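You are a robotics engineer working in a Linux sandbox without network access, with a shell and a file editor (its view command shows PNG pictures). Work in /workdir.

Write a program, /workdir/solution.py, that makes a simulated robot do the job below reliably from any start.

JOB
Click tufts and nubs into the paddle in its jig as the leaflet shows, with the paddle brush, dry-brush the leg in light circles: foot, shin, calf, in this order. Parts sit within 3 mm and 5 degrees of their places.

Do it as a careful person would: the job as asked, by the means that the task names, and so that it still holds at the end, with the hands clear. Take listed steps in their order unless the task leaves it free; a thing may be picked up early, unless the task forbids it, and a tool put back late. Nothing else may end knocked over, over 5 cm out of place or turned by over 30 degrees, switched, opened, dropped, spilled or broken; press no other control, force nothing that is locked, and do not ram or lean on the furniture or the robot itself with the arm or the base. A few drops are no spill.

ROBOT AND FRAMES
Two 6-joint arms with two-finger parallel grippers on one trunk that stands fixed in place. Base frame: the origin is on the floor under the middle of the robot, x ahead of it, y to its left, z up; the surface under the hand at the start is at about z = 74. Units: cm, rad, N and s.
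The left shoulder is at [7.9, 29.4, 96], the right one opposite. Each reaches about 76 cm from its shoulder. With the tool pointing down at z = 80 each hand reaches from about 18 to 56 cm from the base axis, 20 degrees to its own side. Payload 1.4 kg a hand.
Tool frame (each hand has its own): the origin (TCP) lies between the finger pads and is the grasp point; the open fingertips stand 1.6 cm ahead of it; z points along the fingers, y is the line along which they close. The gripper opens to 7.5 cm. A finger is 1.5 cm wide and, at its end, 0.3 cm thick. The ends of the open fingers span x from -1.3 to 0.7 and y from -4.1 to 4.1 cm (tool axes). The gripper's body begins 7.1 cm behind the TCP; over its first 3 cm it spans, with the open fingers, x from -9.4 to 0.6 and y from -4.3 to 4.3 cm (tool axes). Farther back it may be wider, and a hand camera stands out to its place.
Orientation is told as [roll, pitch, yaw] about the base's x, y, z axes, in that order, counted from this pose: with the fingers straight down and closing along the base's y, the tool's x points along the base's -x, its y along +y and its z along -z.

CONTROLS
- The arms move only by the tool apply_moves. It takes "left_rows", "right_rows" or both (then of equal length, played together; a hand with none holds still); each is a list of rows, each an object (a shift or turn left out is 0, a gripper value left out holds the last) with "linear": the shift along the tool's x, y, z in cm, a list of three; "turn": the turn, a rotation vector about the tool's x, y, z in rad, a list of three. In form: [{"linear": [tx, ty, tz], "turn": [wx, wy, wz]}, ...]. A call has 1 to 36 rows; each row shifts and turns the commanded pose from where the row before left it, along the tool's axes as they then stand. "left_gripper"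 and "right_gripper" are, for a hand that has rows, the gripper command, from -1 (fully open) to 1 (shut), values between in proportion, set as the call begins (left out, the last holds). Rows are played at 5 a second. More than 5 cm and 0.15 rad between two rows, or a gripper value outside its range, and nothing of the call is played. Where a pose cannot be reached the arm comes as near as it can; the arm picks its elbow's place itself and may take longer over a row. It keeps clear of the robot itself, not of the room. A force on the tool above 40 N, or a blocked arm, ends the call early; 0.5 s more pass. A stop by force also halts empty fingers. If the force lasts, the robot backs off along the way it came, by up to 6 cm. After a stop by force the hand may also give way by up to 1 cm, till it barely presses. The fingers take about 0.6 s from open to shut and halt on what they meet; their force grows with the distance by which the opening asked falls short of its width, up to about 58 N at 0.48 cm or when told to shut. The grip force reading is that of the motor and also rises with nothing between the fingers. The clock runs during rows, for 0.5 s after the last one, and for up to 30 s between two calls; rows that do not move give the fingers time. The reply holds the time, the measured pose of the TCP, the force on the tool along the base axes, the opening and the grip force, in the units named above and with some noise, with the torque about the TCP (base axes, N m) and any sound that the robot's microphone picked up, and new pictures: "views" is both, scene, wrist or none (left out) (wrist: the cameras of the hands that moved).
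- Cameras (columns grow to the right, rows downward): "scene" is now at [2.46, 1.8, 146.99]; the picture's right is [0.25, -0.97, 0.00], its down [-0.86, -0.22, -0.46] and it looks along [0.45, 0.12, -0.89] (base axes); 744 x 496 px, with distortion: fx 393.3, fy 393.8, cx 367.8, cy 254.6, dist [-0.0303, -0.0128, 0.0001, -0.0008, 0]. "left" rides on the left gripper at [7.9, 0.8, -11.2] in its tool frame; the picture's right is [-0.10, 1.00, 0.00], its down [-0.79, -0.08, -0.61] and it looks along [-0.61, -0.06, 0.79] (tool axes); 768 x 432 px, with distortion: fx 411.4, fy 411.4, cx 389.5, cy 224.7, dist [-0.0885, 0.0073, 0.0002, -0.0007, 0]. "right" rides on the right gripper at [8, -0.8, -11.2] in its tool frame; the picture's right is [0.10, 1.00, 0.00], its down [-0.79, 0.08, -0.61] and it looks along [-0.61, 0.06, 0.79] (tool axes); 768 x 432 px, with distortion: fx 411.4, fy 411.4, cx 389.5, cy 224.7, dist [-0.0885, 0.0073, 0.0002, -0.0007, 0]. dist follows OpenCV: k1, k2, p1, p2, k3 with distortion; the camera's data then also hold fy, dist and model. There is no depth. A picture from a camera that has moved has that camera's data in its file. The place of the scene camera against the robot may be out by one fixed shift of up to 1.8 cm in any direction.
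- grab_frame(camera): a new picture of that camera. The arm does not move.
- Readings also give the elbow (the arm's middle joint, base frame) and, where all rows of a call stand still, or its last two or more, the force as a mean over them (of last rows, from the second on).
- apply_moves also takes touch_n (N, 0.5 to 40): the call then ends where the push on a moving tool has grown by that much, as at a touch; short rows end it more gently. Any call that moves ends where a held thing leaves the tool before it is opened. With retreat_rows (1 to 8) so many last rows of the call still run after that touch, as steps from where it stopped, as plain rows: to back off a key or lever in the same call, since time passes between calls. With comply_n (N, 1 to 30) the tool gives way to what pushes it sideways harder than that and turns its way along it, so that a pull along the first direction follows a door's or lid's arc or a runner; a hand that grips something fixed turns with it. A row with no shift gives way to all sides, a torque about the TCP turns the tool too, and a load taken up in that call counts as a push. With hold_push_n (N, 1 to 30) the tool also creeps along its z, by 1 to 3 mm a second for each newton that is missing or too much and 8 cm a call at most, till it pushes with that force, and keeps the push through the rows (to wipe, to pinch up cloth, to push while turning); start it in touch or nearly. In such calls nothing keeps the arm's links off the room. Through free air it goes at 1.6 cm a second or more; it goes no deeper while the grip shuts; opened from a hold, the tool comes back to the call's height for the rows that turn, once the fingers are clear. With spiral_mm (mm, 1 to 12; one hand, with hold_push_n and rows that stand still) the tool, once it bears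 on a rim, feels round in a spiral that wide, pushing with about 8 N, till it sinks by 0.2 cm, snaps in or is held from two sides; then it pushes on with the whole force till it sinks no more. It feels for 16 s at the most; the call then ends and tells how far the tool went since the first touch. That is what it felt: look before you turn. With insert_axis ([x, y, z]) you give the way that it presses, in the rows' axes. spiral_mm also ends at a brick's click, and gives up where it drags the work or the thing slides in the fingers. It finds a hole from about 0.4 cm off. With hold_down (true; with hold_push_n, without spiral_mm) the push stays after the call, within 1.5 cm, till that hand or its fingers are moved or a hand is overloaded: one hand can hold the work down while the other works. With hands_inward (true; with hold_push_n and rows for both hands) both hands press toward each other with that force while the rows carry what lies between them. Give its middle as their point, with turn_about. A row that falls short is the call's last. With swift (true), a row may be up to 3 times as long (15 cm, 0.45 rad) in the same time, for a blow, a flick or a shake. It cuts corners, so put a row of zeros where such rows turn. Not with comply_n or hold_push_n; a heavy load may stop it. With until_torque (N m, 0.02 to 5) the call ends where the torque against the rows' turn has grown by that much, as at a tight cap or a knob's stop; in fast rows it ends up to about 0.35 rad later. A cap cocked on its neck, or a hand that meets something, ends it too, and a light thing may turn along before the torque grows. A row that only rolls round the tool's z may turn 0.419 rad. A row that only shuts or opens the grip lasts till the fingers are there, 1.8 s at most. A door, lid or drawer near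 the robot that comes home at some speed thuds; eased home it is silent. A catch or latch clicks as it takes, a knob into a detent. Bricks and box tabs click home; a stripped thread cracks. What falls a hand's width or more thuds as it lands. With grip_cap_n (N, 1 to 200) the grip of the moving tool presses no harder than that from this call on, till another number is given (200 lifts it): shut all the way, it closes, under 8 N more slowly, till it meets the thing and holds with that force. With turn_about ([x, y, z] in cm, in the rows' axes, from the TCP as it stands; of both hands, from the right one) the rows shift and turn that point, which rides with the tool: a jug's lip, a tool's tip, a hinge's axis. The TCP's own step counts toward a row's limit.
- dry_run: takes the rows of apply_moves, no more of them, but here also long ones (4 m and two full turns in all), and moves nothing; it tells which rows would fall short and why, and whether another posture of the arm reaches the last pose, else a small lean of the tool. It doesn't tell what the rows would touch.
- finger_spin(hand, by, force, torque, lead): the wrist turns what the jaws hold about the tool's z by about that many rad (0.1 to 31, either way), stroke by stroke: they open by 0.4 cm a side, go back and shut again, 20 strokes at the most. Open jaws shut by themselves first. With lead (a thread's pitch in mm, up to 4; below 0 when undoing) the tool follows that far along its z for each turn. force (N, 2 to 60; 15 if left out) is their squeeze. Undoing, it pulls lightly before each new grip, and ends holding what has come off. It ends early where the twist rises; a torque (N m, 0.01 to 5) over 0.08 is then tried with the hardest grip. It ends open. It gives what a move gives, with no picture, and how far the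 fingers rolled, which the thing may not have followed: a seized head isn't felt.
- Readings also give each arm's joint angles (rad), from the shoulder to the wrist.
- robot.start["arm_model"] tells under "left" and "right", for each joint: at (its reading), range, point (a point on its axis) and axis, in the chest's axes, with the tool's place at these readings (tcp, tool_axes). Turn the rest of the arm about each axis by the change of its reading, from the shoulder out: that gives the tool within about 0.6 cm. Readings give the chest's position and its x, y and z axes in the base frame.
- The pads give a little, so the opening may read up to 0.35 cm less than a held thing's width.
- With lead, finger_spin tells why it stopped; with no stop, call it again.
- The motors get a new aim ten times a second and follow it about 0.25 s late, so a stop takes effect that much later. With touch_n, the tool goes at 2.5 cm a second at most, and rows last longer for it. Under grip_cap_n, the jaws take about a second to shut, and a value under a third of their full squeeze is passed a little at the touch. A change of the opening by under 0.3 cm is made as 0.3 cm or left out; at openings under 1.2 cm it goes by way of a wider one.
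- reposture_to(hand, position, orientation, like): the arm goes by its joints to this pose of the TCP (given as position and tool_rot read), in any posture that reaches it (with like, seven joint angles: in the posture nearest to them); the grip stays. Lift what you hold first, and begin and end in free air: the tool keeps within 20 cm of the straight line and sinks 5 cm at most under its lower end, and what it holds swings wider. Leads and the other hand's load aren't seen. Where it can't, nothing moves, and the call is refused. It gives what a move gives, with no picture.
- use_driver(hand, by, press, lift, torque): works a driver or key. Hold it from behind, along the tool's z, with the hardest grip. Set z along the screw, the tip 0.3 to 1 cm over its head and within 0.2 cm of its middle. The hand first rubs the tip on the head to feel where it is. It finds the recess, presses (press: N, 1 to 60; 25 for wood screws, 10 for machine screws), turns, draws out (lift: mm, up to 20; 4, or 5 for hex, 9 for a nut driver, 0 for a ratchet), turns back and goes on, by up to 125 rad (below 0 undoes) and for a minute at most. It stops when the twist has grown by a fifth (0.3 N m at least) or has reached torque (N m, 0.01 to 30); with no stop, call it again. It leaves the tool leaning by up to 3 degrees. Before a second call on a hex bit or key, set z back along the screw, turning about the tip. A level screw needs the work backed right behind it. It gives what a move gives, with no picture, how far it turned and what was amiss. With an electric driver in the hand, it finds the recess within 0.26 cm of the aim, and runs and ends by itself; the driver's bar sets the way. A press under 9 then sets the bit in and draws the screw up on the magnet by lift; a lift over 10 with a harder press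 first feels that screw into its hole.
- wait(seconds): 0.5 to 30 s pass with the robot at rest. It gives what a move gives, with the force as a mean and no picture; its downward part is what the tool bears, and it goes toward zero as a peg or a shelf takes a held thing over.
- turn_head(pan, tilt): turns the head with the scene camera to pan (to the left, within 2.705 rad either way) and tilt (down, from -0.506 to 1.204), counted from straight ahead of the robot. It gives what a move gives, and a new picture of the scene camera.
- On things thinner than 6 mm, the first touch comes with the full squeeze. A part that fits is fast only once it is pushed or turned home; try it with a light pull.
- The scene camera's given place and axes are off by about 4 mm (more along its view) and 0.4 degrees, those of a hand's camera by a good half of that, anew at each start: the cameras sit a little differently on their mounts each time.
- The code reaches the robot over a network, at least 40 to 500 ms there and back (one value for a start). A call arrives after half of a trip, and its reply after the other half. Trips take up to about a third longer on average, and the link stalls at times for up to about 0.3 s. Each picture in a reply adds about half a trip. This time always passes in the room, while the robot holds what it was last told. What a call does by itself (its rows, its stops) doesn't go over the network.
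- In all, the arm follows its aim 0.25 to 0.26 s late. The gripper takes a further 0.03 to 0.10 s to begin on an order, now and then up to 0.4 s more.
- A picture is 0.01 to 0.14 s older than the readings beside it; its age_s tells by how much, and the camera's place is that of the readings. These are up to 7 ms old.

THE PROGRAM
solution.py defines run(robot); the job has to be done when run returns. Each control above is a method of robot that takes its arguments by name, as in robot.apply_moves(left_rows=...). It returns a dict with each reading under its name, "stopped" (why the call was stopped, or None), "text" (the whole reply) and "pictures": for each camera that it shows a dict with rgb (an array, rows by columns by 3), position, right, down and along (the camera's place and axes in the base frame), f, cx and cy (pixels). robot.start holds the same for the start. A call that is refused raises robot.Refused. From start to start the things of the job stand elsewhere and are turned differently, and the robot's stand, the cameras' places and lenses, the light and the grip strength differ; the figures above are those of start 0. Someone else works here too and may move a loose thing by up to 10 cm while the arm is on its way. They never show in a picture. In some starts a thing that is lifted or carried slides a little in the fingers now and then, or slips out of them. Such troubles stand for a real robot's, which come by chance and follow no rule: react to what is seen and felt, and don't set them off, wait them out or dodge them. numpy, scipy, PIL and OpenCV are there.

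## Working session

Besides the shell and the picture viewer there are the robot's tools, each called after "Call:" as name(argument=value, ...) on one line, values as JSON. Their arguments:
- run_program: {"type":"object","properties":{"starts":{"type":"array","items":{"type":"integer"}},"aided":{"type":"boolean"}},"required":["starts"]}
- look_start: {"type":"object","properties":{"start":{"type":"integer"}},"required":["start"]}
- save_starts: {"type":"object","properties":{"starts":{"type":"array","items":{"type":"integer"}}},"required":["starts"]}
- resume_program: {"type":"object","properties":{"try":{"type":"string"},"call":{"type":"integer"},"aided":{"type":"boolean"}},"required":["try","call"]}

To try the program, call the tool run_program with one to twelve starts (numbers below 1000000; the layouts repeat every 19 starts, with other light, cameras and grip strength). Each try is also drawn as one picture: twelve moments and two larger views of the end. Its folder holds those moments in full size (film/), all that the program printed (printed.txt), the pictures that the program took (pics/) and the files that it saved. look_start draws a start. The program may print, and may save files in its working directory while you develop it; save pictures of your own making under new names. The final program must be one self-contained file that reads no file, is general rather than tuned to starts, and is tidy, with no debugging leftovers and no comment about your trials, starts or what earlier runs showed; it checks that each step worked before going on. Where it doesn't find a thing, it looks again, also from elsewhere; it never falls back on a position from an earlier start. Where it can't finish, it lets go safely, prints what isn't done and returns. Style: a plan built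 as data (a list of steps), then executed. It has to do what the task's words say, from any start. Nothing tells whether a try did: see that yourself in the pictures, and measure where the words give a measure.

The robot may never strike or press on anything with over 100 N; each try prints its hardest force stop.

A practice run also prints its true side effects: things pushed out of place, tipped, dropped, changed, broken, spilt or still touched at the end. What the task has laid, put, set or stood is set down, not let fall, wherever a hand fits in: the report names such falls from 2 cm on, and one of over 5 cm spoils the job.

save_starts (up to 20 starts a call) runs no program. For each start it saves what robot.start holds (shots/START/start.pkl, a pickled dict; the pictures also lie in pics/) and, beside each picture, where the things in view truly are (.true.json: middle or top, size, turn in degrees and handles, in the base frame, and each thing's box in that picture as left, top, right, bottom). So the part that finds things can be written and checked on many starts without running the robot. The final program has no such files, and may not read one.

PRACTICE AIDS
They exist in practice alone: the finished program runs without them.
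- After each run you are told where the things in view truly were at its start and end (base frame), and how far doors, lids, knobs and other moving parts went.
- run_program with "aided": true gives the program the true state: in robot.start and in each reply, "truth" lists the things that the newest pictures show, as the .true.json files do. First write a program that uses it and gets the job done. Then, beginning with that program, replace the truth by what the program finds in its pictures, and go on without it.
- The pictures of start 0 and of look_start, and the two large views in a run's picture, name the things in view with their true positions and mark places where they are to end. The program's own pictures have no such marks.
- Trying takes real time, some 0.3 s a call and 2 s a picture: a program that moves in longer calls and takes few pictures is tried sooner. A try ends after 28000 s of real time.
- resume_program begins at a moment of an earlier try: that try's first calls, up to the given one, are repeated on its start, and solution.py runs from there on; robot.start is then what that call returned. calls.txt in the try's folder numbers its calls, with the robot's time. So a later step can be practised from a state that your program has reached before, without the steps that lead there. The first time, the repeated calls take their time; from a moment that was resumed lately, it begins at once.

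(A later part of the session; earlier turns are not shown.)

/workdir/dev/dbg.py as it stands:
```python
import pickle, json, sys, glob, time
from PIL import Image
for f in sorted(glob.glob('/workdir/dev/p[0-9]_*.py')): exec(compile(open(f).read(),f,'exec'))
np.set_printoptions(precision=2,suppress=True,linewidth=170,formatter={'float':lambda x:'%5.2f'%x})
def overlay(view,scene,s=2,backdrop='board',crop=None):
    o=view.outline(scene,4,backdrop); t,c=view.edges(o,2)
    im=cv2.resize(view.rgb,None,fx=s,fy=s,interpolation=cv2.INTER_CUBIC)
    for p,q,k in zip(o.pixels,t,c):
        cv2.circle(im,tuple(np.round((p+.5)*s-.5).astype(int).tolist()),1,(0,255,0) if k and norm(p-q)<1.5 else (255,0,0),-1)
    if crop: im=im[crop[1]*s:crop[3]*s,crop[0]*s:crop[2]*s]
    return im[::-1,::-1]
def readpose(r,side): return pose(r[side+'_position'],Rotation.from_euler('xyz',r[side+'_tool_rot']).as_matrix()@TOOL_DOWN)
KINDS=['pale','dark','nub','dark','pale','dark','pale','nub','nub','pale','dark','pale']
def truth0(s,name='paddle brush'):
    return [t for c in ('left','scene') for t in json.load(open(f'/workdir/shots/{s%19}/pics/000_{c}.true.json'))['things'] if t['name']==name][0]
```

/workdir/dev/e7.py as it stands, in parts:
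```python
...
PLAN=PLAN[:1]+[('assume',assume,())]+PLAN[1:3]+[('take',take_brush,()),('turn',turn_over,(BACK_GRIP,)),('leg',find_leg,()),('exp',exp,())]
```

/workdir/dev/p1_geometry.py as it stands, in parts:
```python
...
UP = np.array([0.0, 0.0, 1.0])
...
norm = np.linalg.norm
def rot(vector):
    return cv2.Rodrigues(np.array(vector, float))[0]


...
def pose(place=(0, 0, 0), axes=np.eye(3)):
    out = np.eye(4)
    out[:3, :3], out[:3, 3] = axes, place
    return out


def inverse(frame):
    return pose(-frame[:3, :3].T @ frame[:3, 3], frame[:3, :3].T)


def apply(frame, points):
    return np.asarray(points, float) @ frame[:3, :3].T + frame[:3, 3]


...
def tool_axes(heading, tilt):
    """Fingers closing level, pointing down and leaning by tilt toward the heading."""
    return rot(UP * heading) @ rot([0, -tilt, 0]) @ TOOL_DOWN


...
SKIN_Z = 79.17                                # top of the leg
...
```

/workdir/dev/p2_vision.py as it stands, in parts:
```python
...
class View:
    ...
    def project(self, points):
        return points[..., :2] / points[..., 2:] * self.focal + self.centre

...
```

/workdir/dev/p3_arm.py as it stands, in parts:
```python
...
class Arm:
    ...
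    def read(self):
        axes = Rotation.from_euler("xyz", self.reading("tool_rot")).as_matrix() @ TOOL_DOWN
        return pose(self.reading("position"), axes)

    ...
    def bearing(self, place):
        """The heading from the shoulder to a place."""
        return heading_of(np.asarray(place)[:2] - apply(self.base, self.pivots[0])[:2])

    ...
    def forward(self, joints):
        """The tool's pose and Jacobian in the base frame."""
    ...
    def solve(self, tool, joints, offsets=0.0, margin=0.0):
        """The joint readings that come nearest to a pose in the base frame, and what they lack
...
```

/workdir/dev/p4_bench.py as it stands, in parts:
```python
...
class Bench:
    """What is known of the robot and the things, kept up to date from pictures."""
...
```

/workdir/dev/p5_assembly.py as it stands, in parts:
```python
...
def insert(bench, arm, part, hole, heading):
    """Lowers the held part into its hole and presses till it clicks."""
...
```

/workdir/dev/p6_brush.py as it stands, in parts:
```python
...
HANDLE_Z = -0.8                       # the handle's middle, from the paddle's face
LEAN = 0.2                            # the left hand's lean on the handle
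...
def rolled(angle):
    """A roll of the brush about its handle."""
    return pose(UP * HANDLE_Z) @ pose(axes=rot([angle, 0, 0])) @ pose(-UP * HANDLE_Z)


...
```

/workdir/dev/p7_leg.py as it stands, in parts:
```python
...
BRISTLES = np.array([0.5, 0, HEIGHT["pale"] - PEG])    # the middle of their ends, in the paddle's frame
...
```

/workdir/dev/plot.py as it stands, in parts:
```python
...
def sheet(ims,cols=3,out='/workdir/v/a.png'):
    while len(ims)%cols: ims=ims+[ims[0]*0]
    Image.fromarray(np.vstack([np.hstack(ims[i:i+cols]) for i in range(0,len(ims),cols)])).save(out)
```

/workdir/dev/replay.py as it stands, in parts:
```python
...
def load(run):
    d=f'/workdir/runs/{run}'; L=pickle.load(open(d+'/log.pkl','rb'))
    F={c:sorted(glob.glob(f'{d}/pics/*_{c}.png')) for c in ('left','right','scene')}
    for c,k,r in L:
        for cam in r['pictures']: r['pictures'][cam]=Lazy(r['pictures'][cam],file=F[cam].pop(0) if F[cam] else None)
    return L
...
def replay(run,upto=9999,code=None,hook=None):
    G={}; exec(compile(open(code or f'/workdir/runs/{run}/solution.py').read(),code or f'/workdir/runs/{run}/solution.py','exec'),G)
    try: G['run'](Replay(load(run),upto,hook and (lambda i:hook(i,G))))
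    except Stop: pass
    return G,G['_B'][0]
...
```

View /workdir/runs/011_start34/film.png

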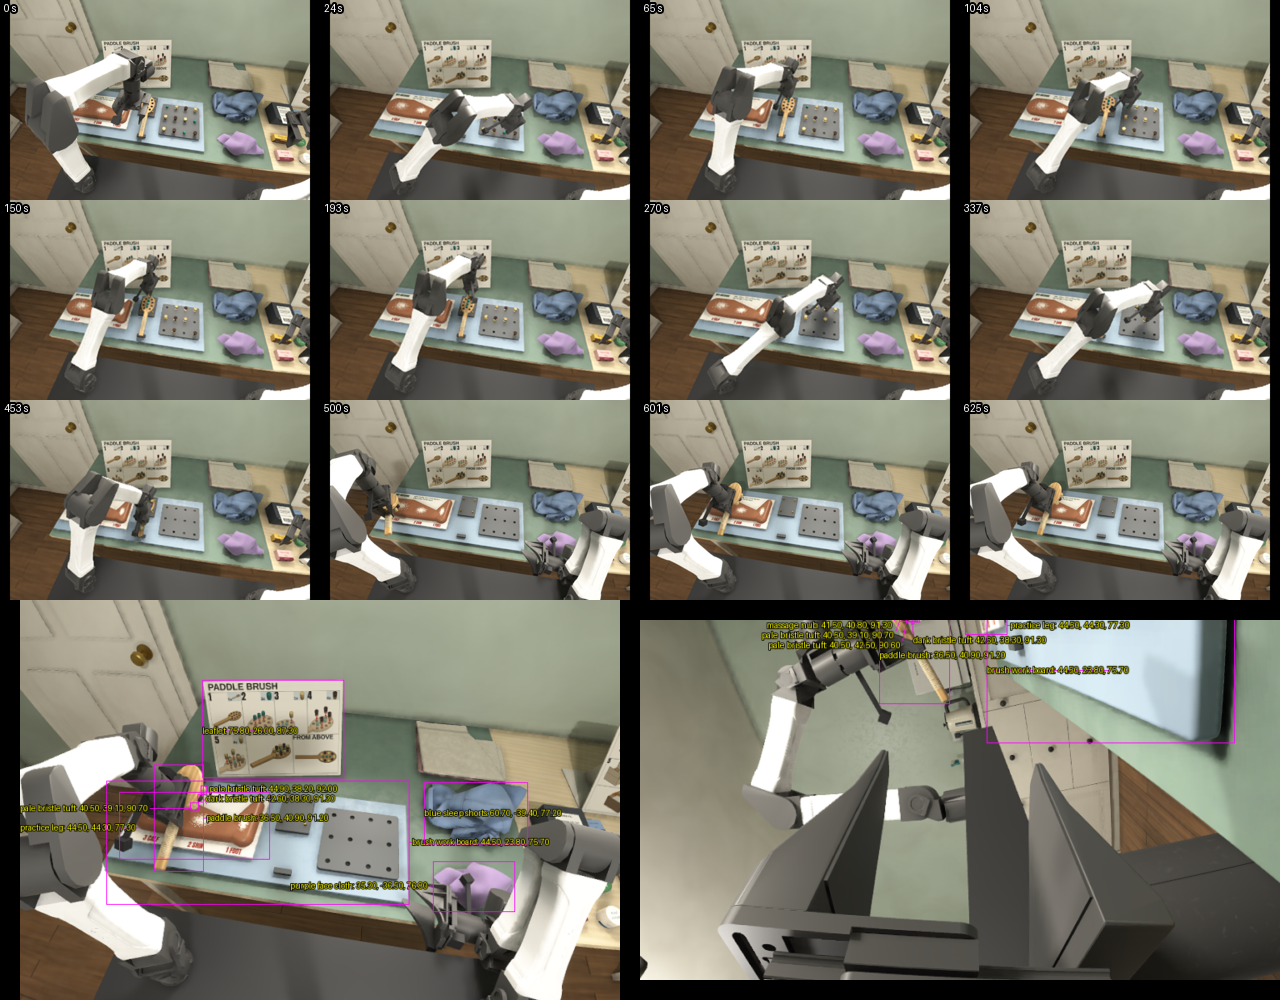

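```bash
cd /workdir && python3 - <<'E'
import sys,glob; sys.path.insert(0,'dev'); from replay import *
import cv2
L=load('011_start34')
ims=[cv2.resize(L[i][2]['pictures']['left']['rgb'][::-1,::-1],None,fx=.8,fy=.8) for i in (31,60,71,78,34,49)]
sheet(ims,2)
print(L[49][2]['truth']); print(L[66][2]['text'])
E
```

```text
[{'name': 'massage nub', 'centre': [44.3, 29.0, 81.3], 'size': [1.4, 1.4, 2.6], 'yaw': 65.0, 'tilt': 174, 'foot_top_z': [79.9, 82.8]}, {'name': 'pale bristle tuft', 'centre': [43.2, 27.3, 80.9], 'size': [1.8, 1.8, 3.3], 'yaw': 62.0, 'tilt': 174, 'foot_top_z': [79.1, 82.7]}, {'name': 'pale bristle tuft', 'centre': [47.8, 26.5, 81.4], 'size': [1.8, 1.8, 3.3], 'yaw': 60.0, 'tilt': 174, 'foot_top_z': [79.6, 83.2]}, {'name': 'dark bristle tuft', 'centre': [45.4, 26.5, 81.1], 'size': [1.8, 1.8, 3.3], 'yaw': 66.0, 'tilt': 174, 'foot_top_z': [79.4, 82.9]}, {'name': 'pale bristle tuft', 'centre': [47.8, 31.6, 81.4], 'size': [1.8, 1.8, 3.3], 'yaw': 48.0, 'tilt': 174, 'foot_top_z': [79.7, 83.2]}, {'name': 'paddle brush', 'centre': [39.3, 29.0, 82.2], 'size': [7.9, 26.5, 1.6], 'yaw': 90.0, 'tilt': 174, 'foot_top_z': [79.9, 84.5], 'handles': [[33.6, 29.0, 81.5]]}, {'name': 'practice leg', 'centre': [44.5, 44.3, 77.3], 'size': [40.0, 20.0, 3.8], 'yaw': -90.0, 'tilt': 0, 'foot_top_z': [75.4, 79.2]}, {'name': 'brush work board', 'centre': [44.5, 23.8, 75.7], 'size': [84.0, 31.0, 3.5], 'yaw': -90.0, 'tilt': 0, 'foot_top_z': [74.0, 77.5]}, {'name': 'purple face cloth', 'centre': [35.3, -36.5, 76.8], 'corners': [[31.0, -30.4, 76.2], [31.8, -48.0, 74.3], [37.5, -45.1, 76.5], [37.5, -25.3, 74.3]], 'top_z': 81.8, 'own_corners': [[37.5, -25.3, 74.3], [41.1, -37.0, 74.5], [31.8, -48.0, 74.3], [41.6, -34.8, 78.6]], 'lies_open': 0.21}, {'name': 'leaflet', 'centre': [75.8, 26.0,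 87.3], 'size': [42.0, 19.3, 26.5], 'yaw': -80.0, 'tilt': 0, 'foot_top_z': [74.0, 100.5]}, {'name': 'blue sleep shorts', 'centre': [60.7, -39.4, 77.2], 'corners': [[53.9, -24.2, 78.3], [55.0, -48.8, 75.5], [70.6, -51.4, 75.0], [69.6, -26.9, 75.7]], 'top_z': 83.5, 'own_corners': [[65.6, -43.4, 74.1], [63.6, -32.4, 74.1], [65.9, -30.7, 76.6], [69.9, -43.7, 74.5]], 'lies_open': 0.19, 'neck': [61.5, -30.9, 78.5]}]
clock: 582.3
left_position: [34.73, 44.84, 82.04]
left_tool_rot: [0.016, -0.37, 0.007]
left_ft_force: [4.0, -0.7, 1.7]
left_torque: [0.01, -0.07, -0.04]
left_opening: 2.33
left_gripper_force: 57.2
left_joint angles: [-0.497, 0.237, 0.0, 2.238, 0.33, 1.414, -0.461]
left_elbow: [13.21, 33.91, 121.7]
right_position: [28.34, -16.72, 83.46]
right_tool_rot: [-1.517, -0.337, 2.934]
right_ft_force: [-0.1, -0.2, 0.5]
right_torque: [-0.02, 0.01, -0.02]
right_opening: 6.17
right_gripper_force: 0.0
right_joint angles: [-0.143, 0.824, 0.0, 3.011, -1.429, 0.068, -2.066]
right_elbow: [27.21, -33.09, 113.9]
left joints allow a turn about the tool's z of: [1.571, -2.618]
chest position: [-0.0, -0.01, 96.0]
chest axes: [[1.0, 0.0, 0.0], [0.0, 1.0, 0.0001], [0.0, -0.0001, 1.0]]
head pan, tilt: [0.161, 0.956]
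```

View /workdir/v/a.png

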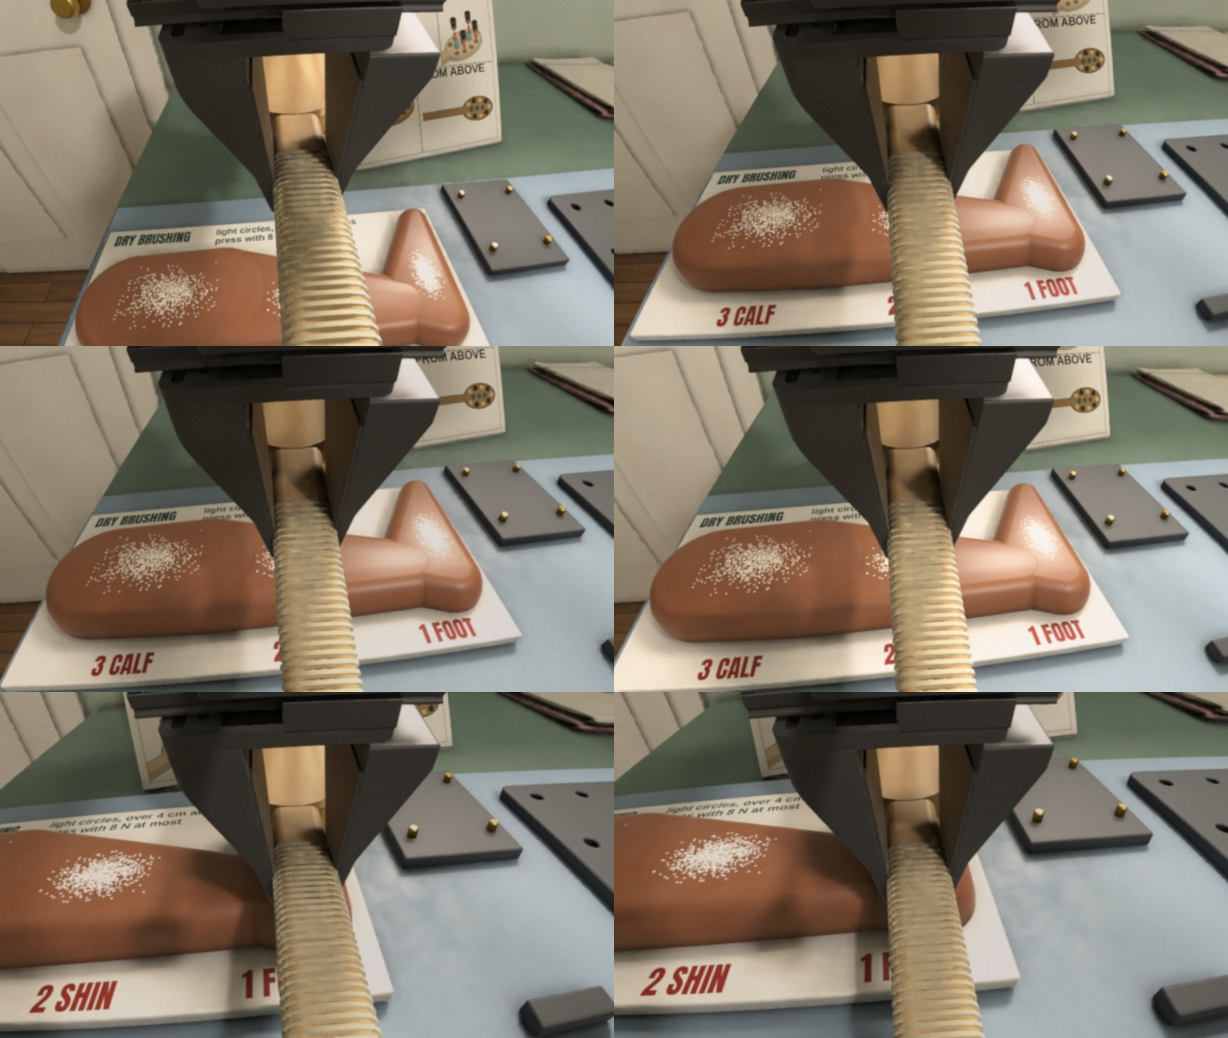

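```bash
cd /workdir
cat dev/t5.py; cat > dev/t15.py <<'E'
import sys; sys.path.insert(0,'/workdir/dev'); from replay import *
exec(open('dev/dbg.py').read())
class R: start=load('010_start0')[0][2]
b=Bench(R); L=b.left
print(apply(inverse(L.zero_tool),L.pivots)); print(L.axes@L.zero_tool[:3,:3]); print(L.limits.T); print(L.pivots)
K=np.array([270,270,270,20,20,20])*100.
def ev(p,th,xg,aside):
    grip=rolled(np.pi)@pose((xg,0,HANDLE_Z),tool_axes(0,th))
    axes=rot(UP*(L.bearing(p)+aside))@rot([np.pi,0,0]); P=np.array([*p,SKIN_Z]); T=pose(P-axes@BRISTLES,axes)@grip
    q,m=L.solve(T,np.array([-L.bearing(p),.3,2,.4,1.57,0]),margin=.1); t,J=L.forward(q)
    Jp=J[:3]+np.cross(J[3:].T,P-t[:3,3]).T; C=Jp@np.diag(1/K)@Jp.T
    c=np.hypot(C[2,0],C[2,1]); return norm(m)<.05,C[2,2],C[2,2]-.6*c,C[2,2]-.8*c,q
for p in ((30,39.8),(38,40),(48.8,58.9)):
  print(p)
  for th in (.2,.5,.65,.8):
    for xg in (-9.5,-13):
      print('  ',th,xg,' | '.join('%s %.2f %.2f %.2f'%('ok' if e[0] else '--',*e[1:4]) for e in [ev(p,th,xg,a) for a in (-1.6,-1.1,0,.6,1.1,1.6,2)]))
E
python3 dev/t15.py
```

```text
exec(open('dev/dbg.py').read())
class R: start=pickle.load(open('shots/0/start.pkl','rb'))
for C in ((46.4,15.3),(56.4,20.3),(56.4,5.3),(51.4,10.3)):
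    b=Bench(R)
    for a in b.arms: a.base=pose((-C[0],-C[1],0))
    b.parts=[Thing(k,pose((*s,75.9))) for k,s in zip(KINDS,SOCKETS)]
    print(C)
    for kind,hole in LEAFLET:
        t=time.time(); p,a,tilt=choose_part(b,kind,hole); h,d=way_in(b,a,kind,hole,tilt)
        print(' ',hole,a.side,p.frame[:2,3],'tilt %.0f head %.0f aside %.0f depth %s room %.2f  %.1fs'%(tilt*57.3,h*57.3,(h-a.bearing(seat(b,hole)[:3,3]))*57.3,d[1:],finger_room(seat(b,hole)@grip_on(kind,h,*d),WIDTH[kind]+.2,b.filled.values()),time.time()-t))
        p.put(seat(b,hole),b.paddle); b.filled[hole]=p; b.viewer=a
[[27.97  9.04  6.38]
 [26.02  8.51  2.31]
 [19.84  6.93 -23.31]
 [-4.42  0.05 -24.03]
 [-8.20 -1.08 -16.63]
 [-4.40 -0.00 -13.10]]
[[ 0.01 -0.00  1.00]
 [-0.27  0.96  0.01]
 [-0.27  0.96  0.01]
 [-0.27  0.96  0.01]
 [-0.96 -0.27  0.00]
 [ 0.00 -0.00 -1.00]]
[[-2.58 -1.54  0.03 -1.54  0.03 -2.06]
 [ 3.02  2.06  3.05  1.54  3.11  2.06]]
[[ 6.01 29.99 91.92]
 [ 7.93 29.42 96.01]
 [13.88 27.67 121.67]
 [38.07 20.57 122.56]
 [41.90 19.44 115.18]
 [38.14 20.57 111.63]]
(30, 39.8)
   0.2 -9.5 ok 0.07 0.02 0.00 | ok 0.08 0.01 -0.01 | ok 0.11 -0.01 -0.06 | ok 0.09 -0.01 -0.04 | ok 0.08 0.01 -0.01 | ok 0.07 0.02 0.00 | -- 0.06 0.02 0.00
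   0.2 -13 -- 0.10 0.03 0.00 | ok 0.11 0.03 0.00 | ok 0.17 0.01 -0.04 | ok 0.13 0.02 -0.02 | ok 0.11 0.03 0.00 | -- 0.10 0.03 0.00 | -- 0.09 0.02 -0.00
   0.5 -9.5 -- 0.11 0.03 0.01 | ok 0.13 0.04 0.01 | ok 0.24 0.05 -0.01 | ok 0.15 0.04 -0.00 | ok 0.13 0.04 0.01 | -- 0.11 0.03 0.01 | -- 0.10 0.02 -0.00
   0.5 -13 -- 0.15 0.05 0.02 | ok 0.18 0.07 0.04 | -- 0.29 0.09 0.02 | ok 0.19 0.07 0.03 | ok 0.18 0.07 0.04 | -- 0.15 0.05 0.02 | -- 0.15 0.04 0.00
   0.65 -9.5 -- 0.13 0.04 0.02 | ok 0.16 0.06 0.03 | -- 0.26 0.07 0.01 | ok 0.18 0.06 0.03 | ok 0.16 0.06 0.03 | -- 0.13 0.04 0.02 | -- 0.13 0.03 0.00
   0.65 -13 -- 0.18 0.07 0.03 | -- 0.21 0.10 0.06 | -- 0.31 0.10 0.03 | ok 0.23 0.11 0.07 | -- 0.21 0.10 0.06 | -- 0.18 0.07 0.03 | -- 0.18 0.06 0.02
   0.8 -9.5 -- 0.16 0.06 0.03 | ok 0.19 0.09 0.06 | -- 0.27 0.07 0.01 | ok 0.21 0.10 0.06 | ok 0.19 0.09 0.06 | -- 0.16 0.06 0.03 | -- 0.16 0.05 0.01
   0.8 -13 -- 0.21 0.09 0.05 | -- 0.24 0.12 0.08 | -- 0.34 0.12 0.04 | ok 0.26 0.14 0.10 | -- 0.24 0.12 0.08 | -- 0.21 0.09 0.05 | -- 0.22 0.08 0.04
(38, 40)
   0.2 -9.5 ok 0.09 0.04 0.02 | ok 0.09 0.02 -0.00 | ok 0.13 -0.00 -0.05 | ok 0.11 0.00 -0.03 | ok 0.09 0.02 -0.00 | ok 0.09 0.04 0.02 | -- 0.08 0.04 0.02
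   0.2 -13 ok 0.12 0.05 0.02 | ok 0.13 0.04 0.01 | ok 0.18 0.02 -0.04 | ok 0.15 0.02 -0.02 | ok 0.13 0.04 0.01 | ok 0.12 0.05 0.02 | -- 0.11 0.04 0.02
   0.5 -9.5 -- 0.14 0.06 0.03 | ok 0.15 0.05 0.02 | ok 0.24 0.06 -0.01 | ok 0.18 0.05 0.00 | ok 0.15 0.05 0.02 | -- 0.14 0.06 0.03 | -- 0.12 0.05 0.02
   0.5 -13 -- 0.18 0.08 0.04 | ok 0.19 0.09 0.05 | ok 0.33 0.11 0.03 | ok 0.23 0.08 0.04 | ok 0.19 0.09 0.05 | -- 0.18 0.08 0.04 | -- 0.17 0.06 0.03
   0.65 -9.5 -- 0.16 0.07 0.04 | ok 0.18 0.08 0.05 | ok 0.32 0.11 0.04 | ok 0.21 0.08 0.03 | ok 0.18 0.08 0.05 | -- 0.16 0.07 0.04 | -- 0.15 0.06 0.03
   0.65 -13 -- 0.21 0.10 0.06 | ok 0.23 0.12 0.08 | ok 0.41 0.17 0.10 | ok 0.26 0.12 0.07 | ok 0.23 0.12 0.08 | -- 0.21 0.10 0.06 | -- 0.20 0.08 0.04
   0.8 -9.5 -- 0.18 0.09 0.06 | ok 0.21 0.11 0.08 | -- 0.37 0.15 0.08 | ok 0.24 0.11 0.07 | ok 0.21 0.11 0.08 | -- 0.18 0.09 0.06 | -- 0.18 0.07 0.04
   0.8 -13 -- 0.24 0.12 0.08 | ok 0.27 0.15 0.11 | -- 0.42 0.18 0.10 | ok 0.29 0.16 0.12 | ok 0.27 0.15 0.11 | -- 0.24 0.12 0.08 | -- 0.23 0.10 0.06
(48.8, 58.9)
   0.2 -9.5 -- 0.16 0.09 0.07 | ok 0.16 0.08 0.05 | ok 0.19 0.05 0.01 | ok 0.18 0.06 0.02 | ok 0.16 0.08 0.05 | -- 0.16 0.09 0.07 | -- 0.13 0.08 0.06
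   0.2 -13 -- 0.19 0.11 0.08 | ok 0.19 0.09 0.06 | ok 0.24 0.07 0.01 | ok 0.22 0.08 0.03 | ok 0.19 0.09 0.06 | -- 0.19 0.11 0.08 | -- 0.14 0.08 0.06
   0.5 -9.5 -- 0.21 0.12 0.09 | ok 0.21 0.11 0.07 | ok 0.30 0.11 0.04 | ok 0.25 0.10 0.05 | ok 0.21 0.11 0.07 | -- 0.21 0.12 0.09 | -- 0.16 0.09 0.07
   0.5 -13 -- 0.26 0.15 0.11 | ok 0.26 0.14 0.10 | ok 0.38 0.15 0.08 | ok 0.31 0.14 0.08 | ok 0.26 0.14 0.10 | -- 0.26 0.15 0.11 | -- 0.19 0.10 0.07
   0.65 -9.5 -- 0.23 0.14 0.11 | ok 0.25 0.14 0.10 | ok 0.37 0.16 0.09 | ok 0.30 0.14 0.08 | ok 0.25 0.14 0.10 | -- 0.23 0.14 0.11 | -- 0.19 0.10 0.08
   0.65 -13 -- 0.28 0.17 0.13 | ok 0.30 0.18 0.14 | ok 0.46 0.22 0.13 | ok 0.35 0.18 0.12 | ok 0.30 0.18 0.14 | -- 0.28 0.17 0.13 | -- 0.22 0.12 0.09
   0.8 -9.5 -- 0.26 0.16 0.13 | ok 0.28 0.17 0.13 | ok 0.45 0.22 0.15 | ok 0.33 0.17 0.12 | ok 0.28 0.17 0.13 | -- 0.26 0.16 0.13 | -- 0.21 0.12 0.09
   0.8 -13 -- 0.31 0.20 0.16 | ok 0.35 0.22 0.18 | ok 0.55 0.29 0.21 | ok 0.39 0.22 0.17 | ok 0.35 0.22 0.18 | -- 0.31 0.20 0.16 | -- 0.25 0.14 0.11
```

```bash
cd /workdir && cat > dev/t15.py <<'E'
import sys; sys.path.insert(0,'/workdir/dev'); from replay import *
exec(open('dev/dbg.py').read())
class R: start=load('010_start0')[0][2]
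b=Bench(R); L=b.left
for r in sorted(glob.glob('runs/00[89]*')):
    X=load(r[5:]); print(r[5:],max(x[2]['left_gripper_force'] for x in X),end='; ')
K=np.array([270,270,270,20,20,20])*100.
def ev(p,th,xg,head):
    grip=rolled(np.pi)@pose((xg,0,HANDLE_Z),tool_axes(np.pi,-th))
    axes=rot(UP*(head))@rot([np.pi,0,0]); P=np.array([*p,SKIN_Z]); T=pose(P-axes@BRISTLES,axes)@grip
    best=None
    for s in (1,-1):
        q,m=L.solve(T,np.array([-L.bearing(T[:3,3]),.3,2,.4,1.57,1.3*s]),margin=.12)
        if best is None or norm(m)<norm(best[1]): best=q,m
    q,m=best; t,J=L.forward(q)
    Jp=J[:3]+np.cross(J[3:].T,P-t[:3,3]).T; C=Jp@np.diag(1/K)@Jp.T
    c=np.hypot(C[2,0],C[2,1]); return norm(m)<.05,C[2,2],C[2,2]-.8*c,q
print()
if __name__=='__main__':
 for p in ((35.2,28.3),(32.9,39.8),(33,53.3),(38.8,58.9),(48.8,18.7),(47.6,45.5),(48.8,58.9),(43.8,63.9)):
  print(p)
  for th,xg in ((.55,-11),(.7,-13.5),(.85,-15)):
      print('  ',th,xg,' '.join('%.1f:%.2f'%(a,e[2]) for a in np.arange(-3,3.1,.3) for e in [ev(p,th,xg,L.bearing(p)+a)] if e[0]))
E
python3 dev/t15.py
```

```text
008_start1 54.9; 008_start12 53.9; 008_start15 57.7; 008_start17 51.8; 008_start2 53.6; 008_start22 54.6; 008_start4 59.7; 008_start8 51.9; 009_start21 53.9; 009_start29 54.9; 009_start31 53.9; 009_start34 57.9; 009_start35 55.6; 009_start36 51.7; 
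(35.2, 28.3)
   0.55 -11 -1.8:0.16 -1.5:0.16 -1.2:0.15 -0.9:0.15 -0.6:0.15 0.6:0.15 0.9:0.15 1.2:0.15 1.5:0.16 1.8:0.16
   0.7 -13.5 -1.5:0.25 -1.2:0.24 -0.9:0.24 -0.6:0.24 0.6:0.24 0.9:0.24 1.2:0.24 1.5:0.25
   0.85 -15 -1.5:0.33 -1.2:0.31 -0.9:0.30 -0.6:0.30 0.6:0.30 0.9:0.30 1.2:0.31 1.5:0.33
(32.9, 39.8)
   0.55 -11 -1.8:0.16 -1.5:0.15 -1.2:0.15 -0.9:0.15 -0.6:0.15 0.6:0.15 0.9:0.15 1.2:0.15 1.5:0.15 1.8:0.16
   0.7 -13.5 -1.5:0.25 -1.2:0.24 -0.9:0.23 -0.6:0.24 0.6:0.24 0.9:0.23 1.2:0.24 1.5:0.25
   0.85 -15 -1.5:0.33 -1.2:0.31 -0.9:0.30 -0.6:0.30 0.6:0.30 0.9:0.30 1.2:0.31 1.5:0.33
(33, 53.3)
   0.55 -11 -1.5:0.17 -1.2:0.17 -0.9:0.17 -0.6:0.16 0.6:0.16 0.9:0.17 1.2:0.17 1.5:0.17
   0.7 -13.5 -1.5:0.26 -1.2:0.25 -0.9:0.26 -0.6:0.26 0.6:0.26 0.9:0.26 1.2:0.25 1.5:0.26
   0.85 -15 -1.2:0.31 -0.9:0.32 -0.6:0.35 0.6:0.35 0.9:0.32 1.2:0.31
(38.8, 58.9)
   0.55 -11 -1.5:0.20 -1.2:0.19 -0.9:0.19 0.9:0.19 1.2:0.19 1.5:0.20
   0.7 -13.5 -1.2:0.28 -0.9:0.29 -0.6:0.29 0.6:0.29 0.9:0.29 1.2:0.28
   0.85 -15 -1.2:0.33 -0.9:0.37 -0.6:0.37 0.6:0.37 0.9:0.37 1.2:0.33
(48.8, 18.7)
   0.55 -11 -1.5:0.20 -1.2:0.20 -0.9:0.19 0.9:0.19 1.2:0.20 1.5:0.20
   0.7 -13.5 -1.2:0.28 -0.9:0.29 0.9:0.29 1.2:0.28
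   0.85 -15 -1.2:0.33 -0.9:0.37 -0.6:0.37 0.6:0.37 0.9:0.37 1.2:0.33
(47.6, 45.5)
   0.55 -11 -1.5:0.20 -1.2:0.20 -0.9:0.19 0.9:0.19 1.2:0.20 1.5:0.20
   0.7 -13.5 -1.2:0.28 -0.9:0.29 0.9:0.29 1.2:0.28
   0.85 -15 -1.2:0.34 -0.9:0.37 -0.6:0.37 0.6:0.37 0.9:0.37 1.2:0.34
(48.8, 58.9)
   0.55 -11 -1.2:0.23 -0.9:0.22 0.9:0.22 1.2:0.23
   0.7 -13.5 -1.2:0.31 -0.9:0.32 0.9:0.32 1.2:0.31
   0.85 -15 -1.2:0.37 -0.9:0.41 0.9:0.41 1.2:0.37
(43.8, 63.9)
   0.55 -11 -1.2:0.22 -0.9:0.22 0.9:0.22 1.2:0.22
   0.7 -13.5 -1.2:0.31 -0.9:0.32 0.9:0.32 1.2:0.31
   0.85 -15 -1.2:0.37 -0.9:0.40 0.9:0.40 1.2:0.37
```

```bash
cd /workdir
cat > dev/t16.py <<'E'
import sys; sys.path.insert(0,'/workdir/dev'); from replay import *
exec(open('dev/dbg.py').read())
class R: start=load('010_start0')[0][2]
b=Bench(R); L,Rr=b.arms
FACE=pose((-15,0,-.7),tool_axes(0,.4))
BACK=rolled(np.pi)@pose((-13.5,0,HANDLE_Z),tool_axes(np.pi,-.75))
NECK=pose((-7.3,0,HANDLE_Z),rot([-np.pi/2,0,0]))   # z=+y, x=+x
def ik(a,T,q0):
    q,m=a.solve(T,np.array(q0,float)); lo,hi=a.limits.T.copy(); lo[2]=.45
    return q,(min((q-lo).min(),(hi-q).min()) if norm(m)<.02 else -1)
def brush(p,psi,bank,pitch): return pose(p,rot(UP*psi)@rot([bank,0,0])@rot([0,pitch,0]))@pose(-NECK[:3,3])
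def ev(p,psi,bank,p1,p2,show=False):
    B1,B2=brush(p,psi,bank,p1),brush(p,psi,bank,p2)
    out=[]
    for a,T,q0 in ((L,B1@FACE,0),(L,B1@pose((-10,0,2))@FACE,0),(L,B2@pose((0,0,-5))@BACK,0),(L,B2@BACK,0),(Rr,B1@pose((0,-10,0))@NECK,1),(Rr,B1@NECK,1),(Rr,B2@NECK,1)):
        r=max((ik(a,T,[-a.bearing(T[:3,3])*(1 if a is L else -1),.2,2,-.5*q0+.4,1.57,s]) for s in ((0,) if a is L else (-1,1))),key=lambda x:x[1]); out.append(r[1])
        if show: print('   ',a.side,r[0],T[:3,3],'wrist',apply(T,(-4.4,0,-16.6)))
        if r[1]<0: return -1
    return min(out)
res=[]
for x,y,z,psi,bank in product((36,42),(0,6,12),(98,),(-.9,-.6,-.3),(0,-.25)):
    for p1,p2 in ((0,2.0),(0,1.75),(-.2,1.75)):
        a=((x,y,z),psi,bank,p1,p2); res.append((ev(*a),a))
res.sort(reverse=True)
for m,a in res[:10]: print(round(m,2),a)
ev(*res[0][1],show=True)
E
time python3 dev/t16.py
```

```text
0.41 ((42, 6, 98), -0.6, -0.25, 0, 1.75)
0.39 ((36, 6, 98), -0.9, -0.25, -0.2, 1.75)
0.39 ((42, 12, 98), -0.9, -0.25, -0.2, 1.75)
0.38 ((42, 12, 98), -0.6, -0.25, 0, 1.75)
0.37 ((36, 12, 98), -0.9, -0.25, -0.2, 1.75)
0.36 ((36, 12, 98), -0.3, -0.25, 0, 2.0)
0.36 ((36, 12, 98), -0.3, -0.25, 0, 1.75)
0.36 ((42, 6, 98), -0.9, -0.25, -0.2, 1.75)
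0.32 ((42, 0, 98), -0.9, -0.25, 0, 1.75)
0.32 ((42, 12, 98), -0.3, -0.25, 0, 2.0)
    left [ 0.46  0.13  1.70  0.93  1.29 -0.04] [35.66 10.37 98.10] wrist [36.04 15.20 114.57]
    left [ 0.38 -0.23  1.97  1.05  1.26 -0.12] [27.68 16.42 100.03] wrist [28.07 21.26 116.51]
    left [ 0.41  0.09  1.56  0.87  1.26 -0.00] [39.83  9.58 104.77] wrist [36.76 16.45 120.21]
    left [ 0.44  0.27  1.38  0.86  1.28  0.02] [43.76  6.62 103.91] wrist [40.70 13.49 119.35]
    right [ 0.77 -0.16  2.64 -0.65  1.37 -1.62] [36.53 -2.00 100.47] wrist [23.82 -12.79 104.58]
    right [ 0.83  0.27  2.31 -0.76  1.43 -1.61] [42.00  6.00 98.00] wrist [29.29 -4.79 102.11]
    right [ 0.69  0.23  2.15 -0.55  1.30  0.11] [42.00  6.00 98.00] wrist [34.17 -6.83 106.30]
real	0m3.033s
user	0m2.902s
sys	0m0.129s
```

```bash
cd /workdir && cat > dev/t17.py <<'E'
import sys; sys.path.insert(0,'/workdir/dev'); from replay import *
exec(open('dev/dbg.py').read())
ims=[]
def hook(i,G):
    if i in (15,32,40):
        b=G['_B'][0]; v=b.view; c=b.left.camera
        xs=np.arange(-12,-24,-.04); ys=np.arange(6,-6,-.04); grid=np.stack(np.meshgrid(xs,ys,[76.6],indexing='ij'),-1)[:,:,0]
        im=cv2.remap(v.rgb,v.project(apply(inverse(c),grid)).astype(np.float32),None,cv2.INTER_LINEAR); im[::25]//=2; im[:,::25]//=2; ims.append(im)
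replay('011_start34',41,hook=hook); sheet(ims,3)
E
python3 dev/t17.py
```

```text
(no output)
```

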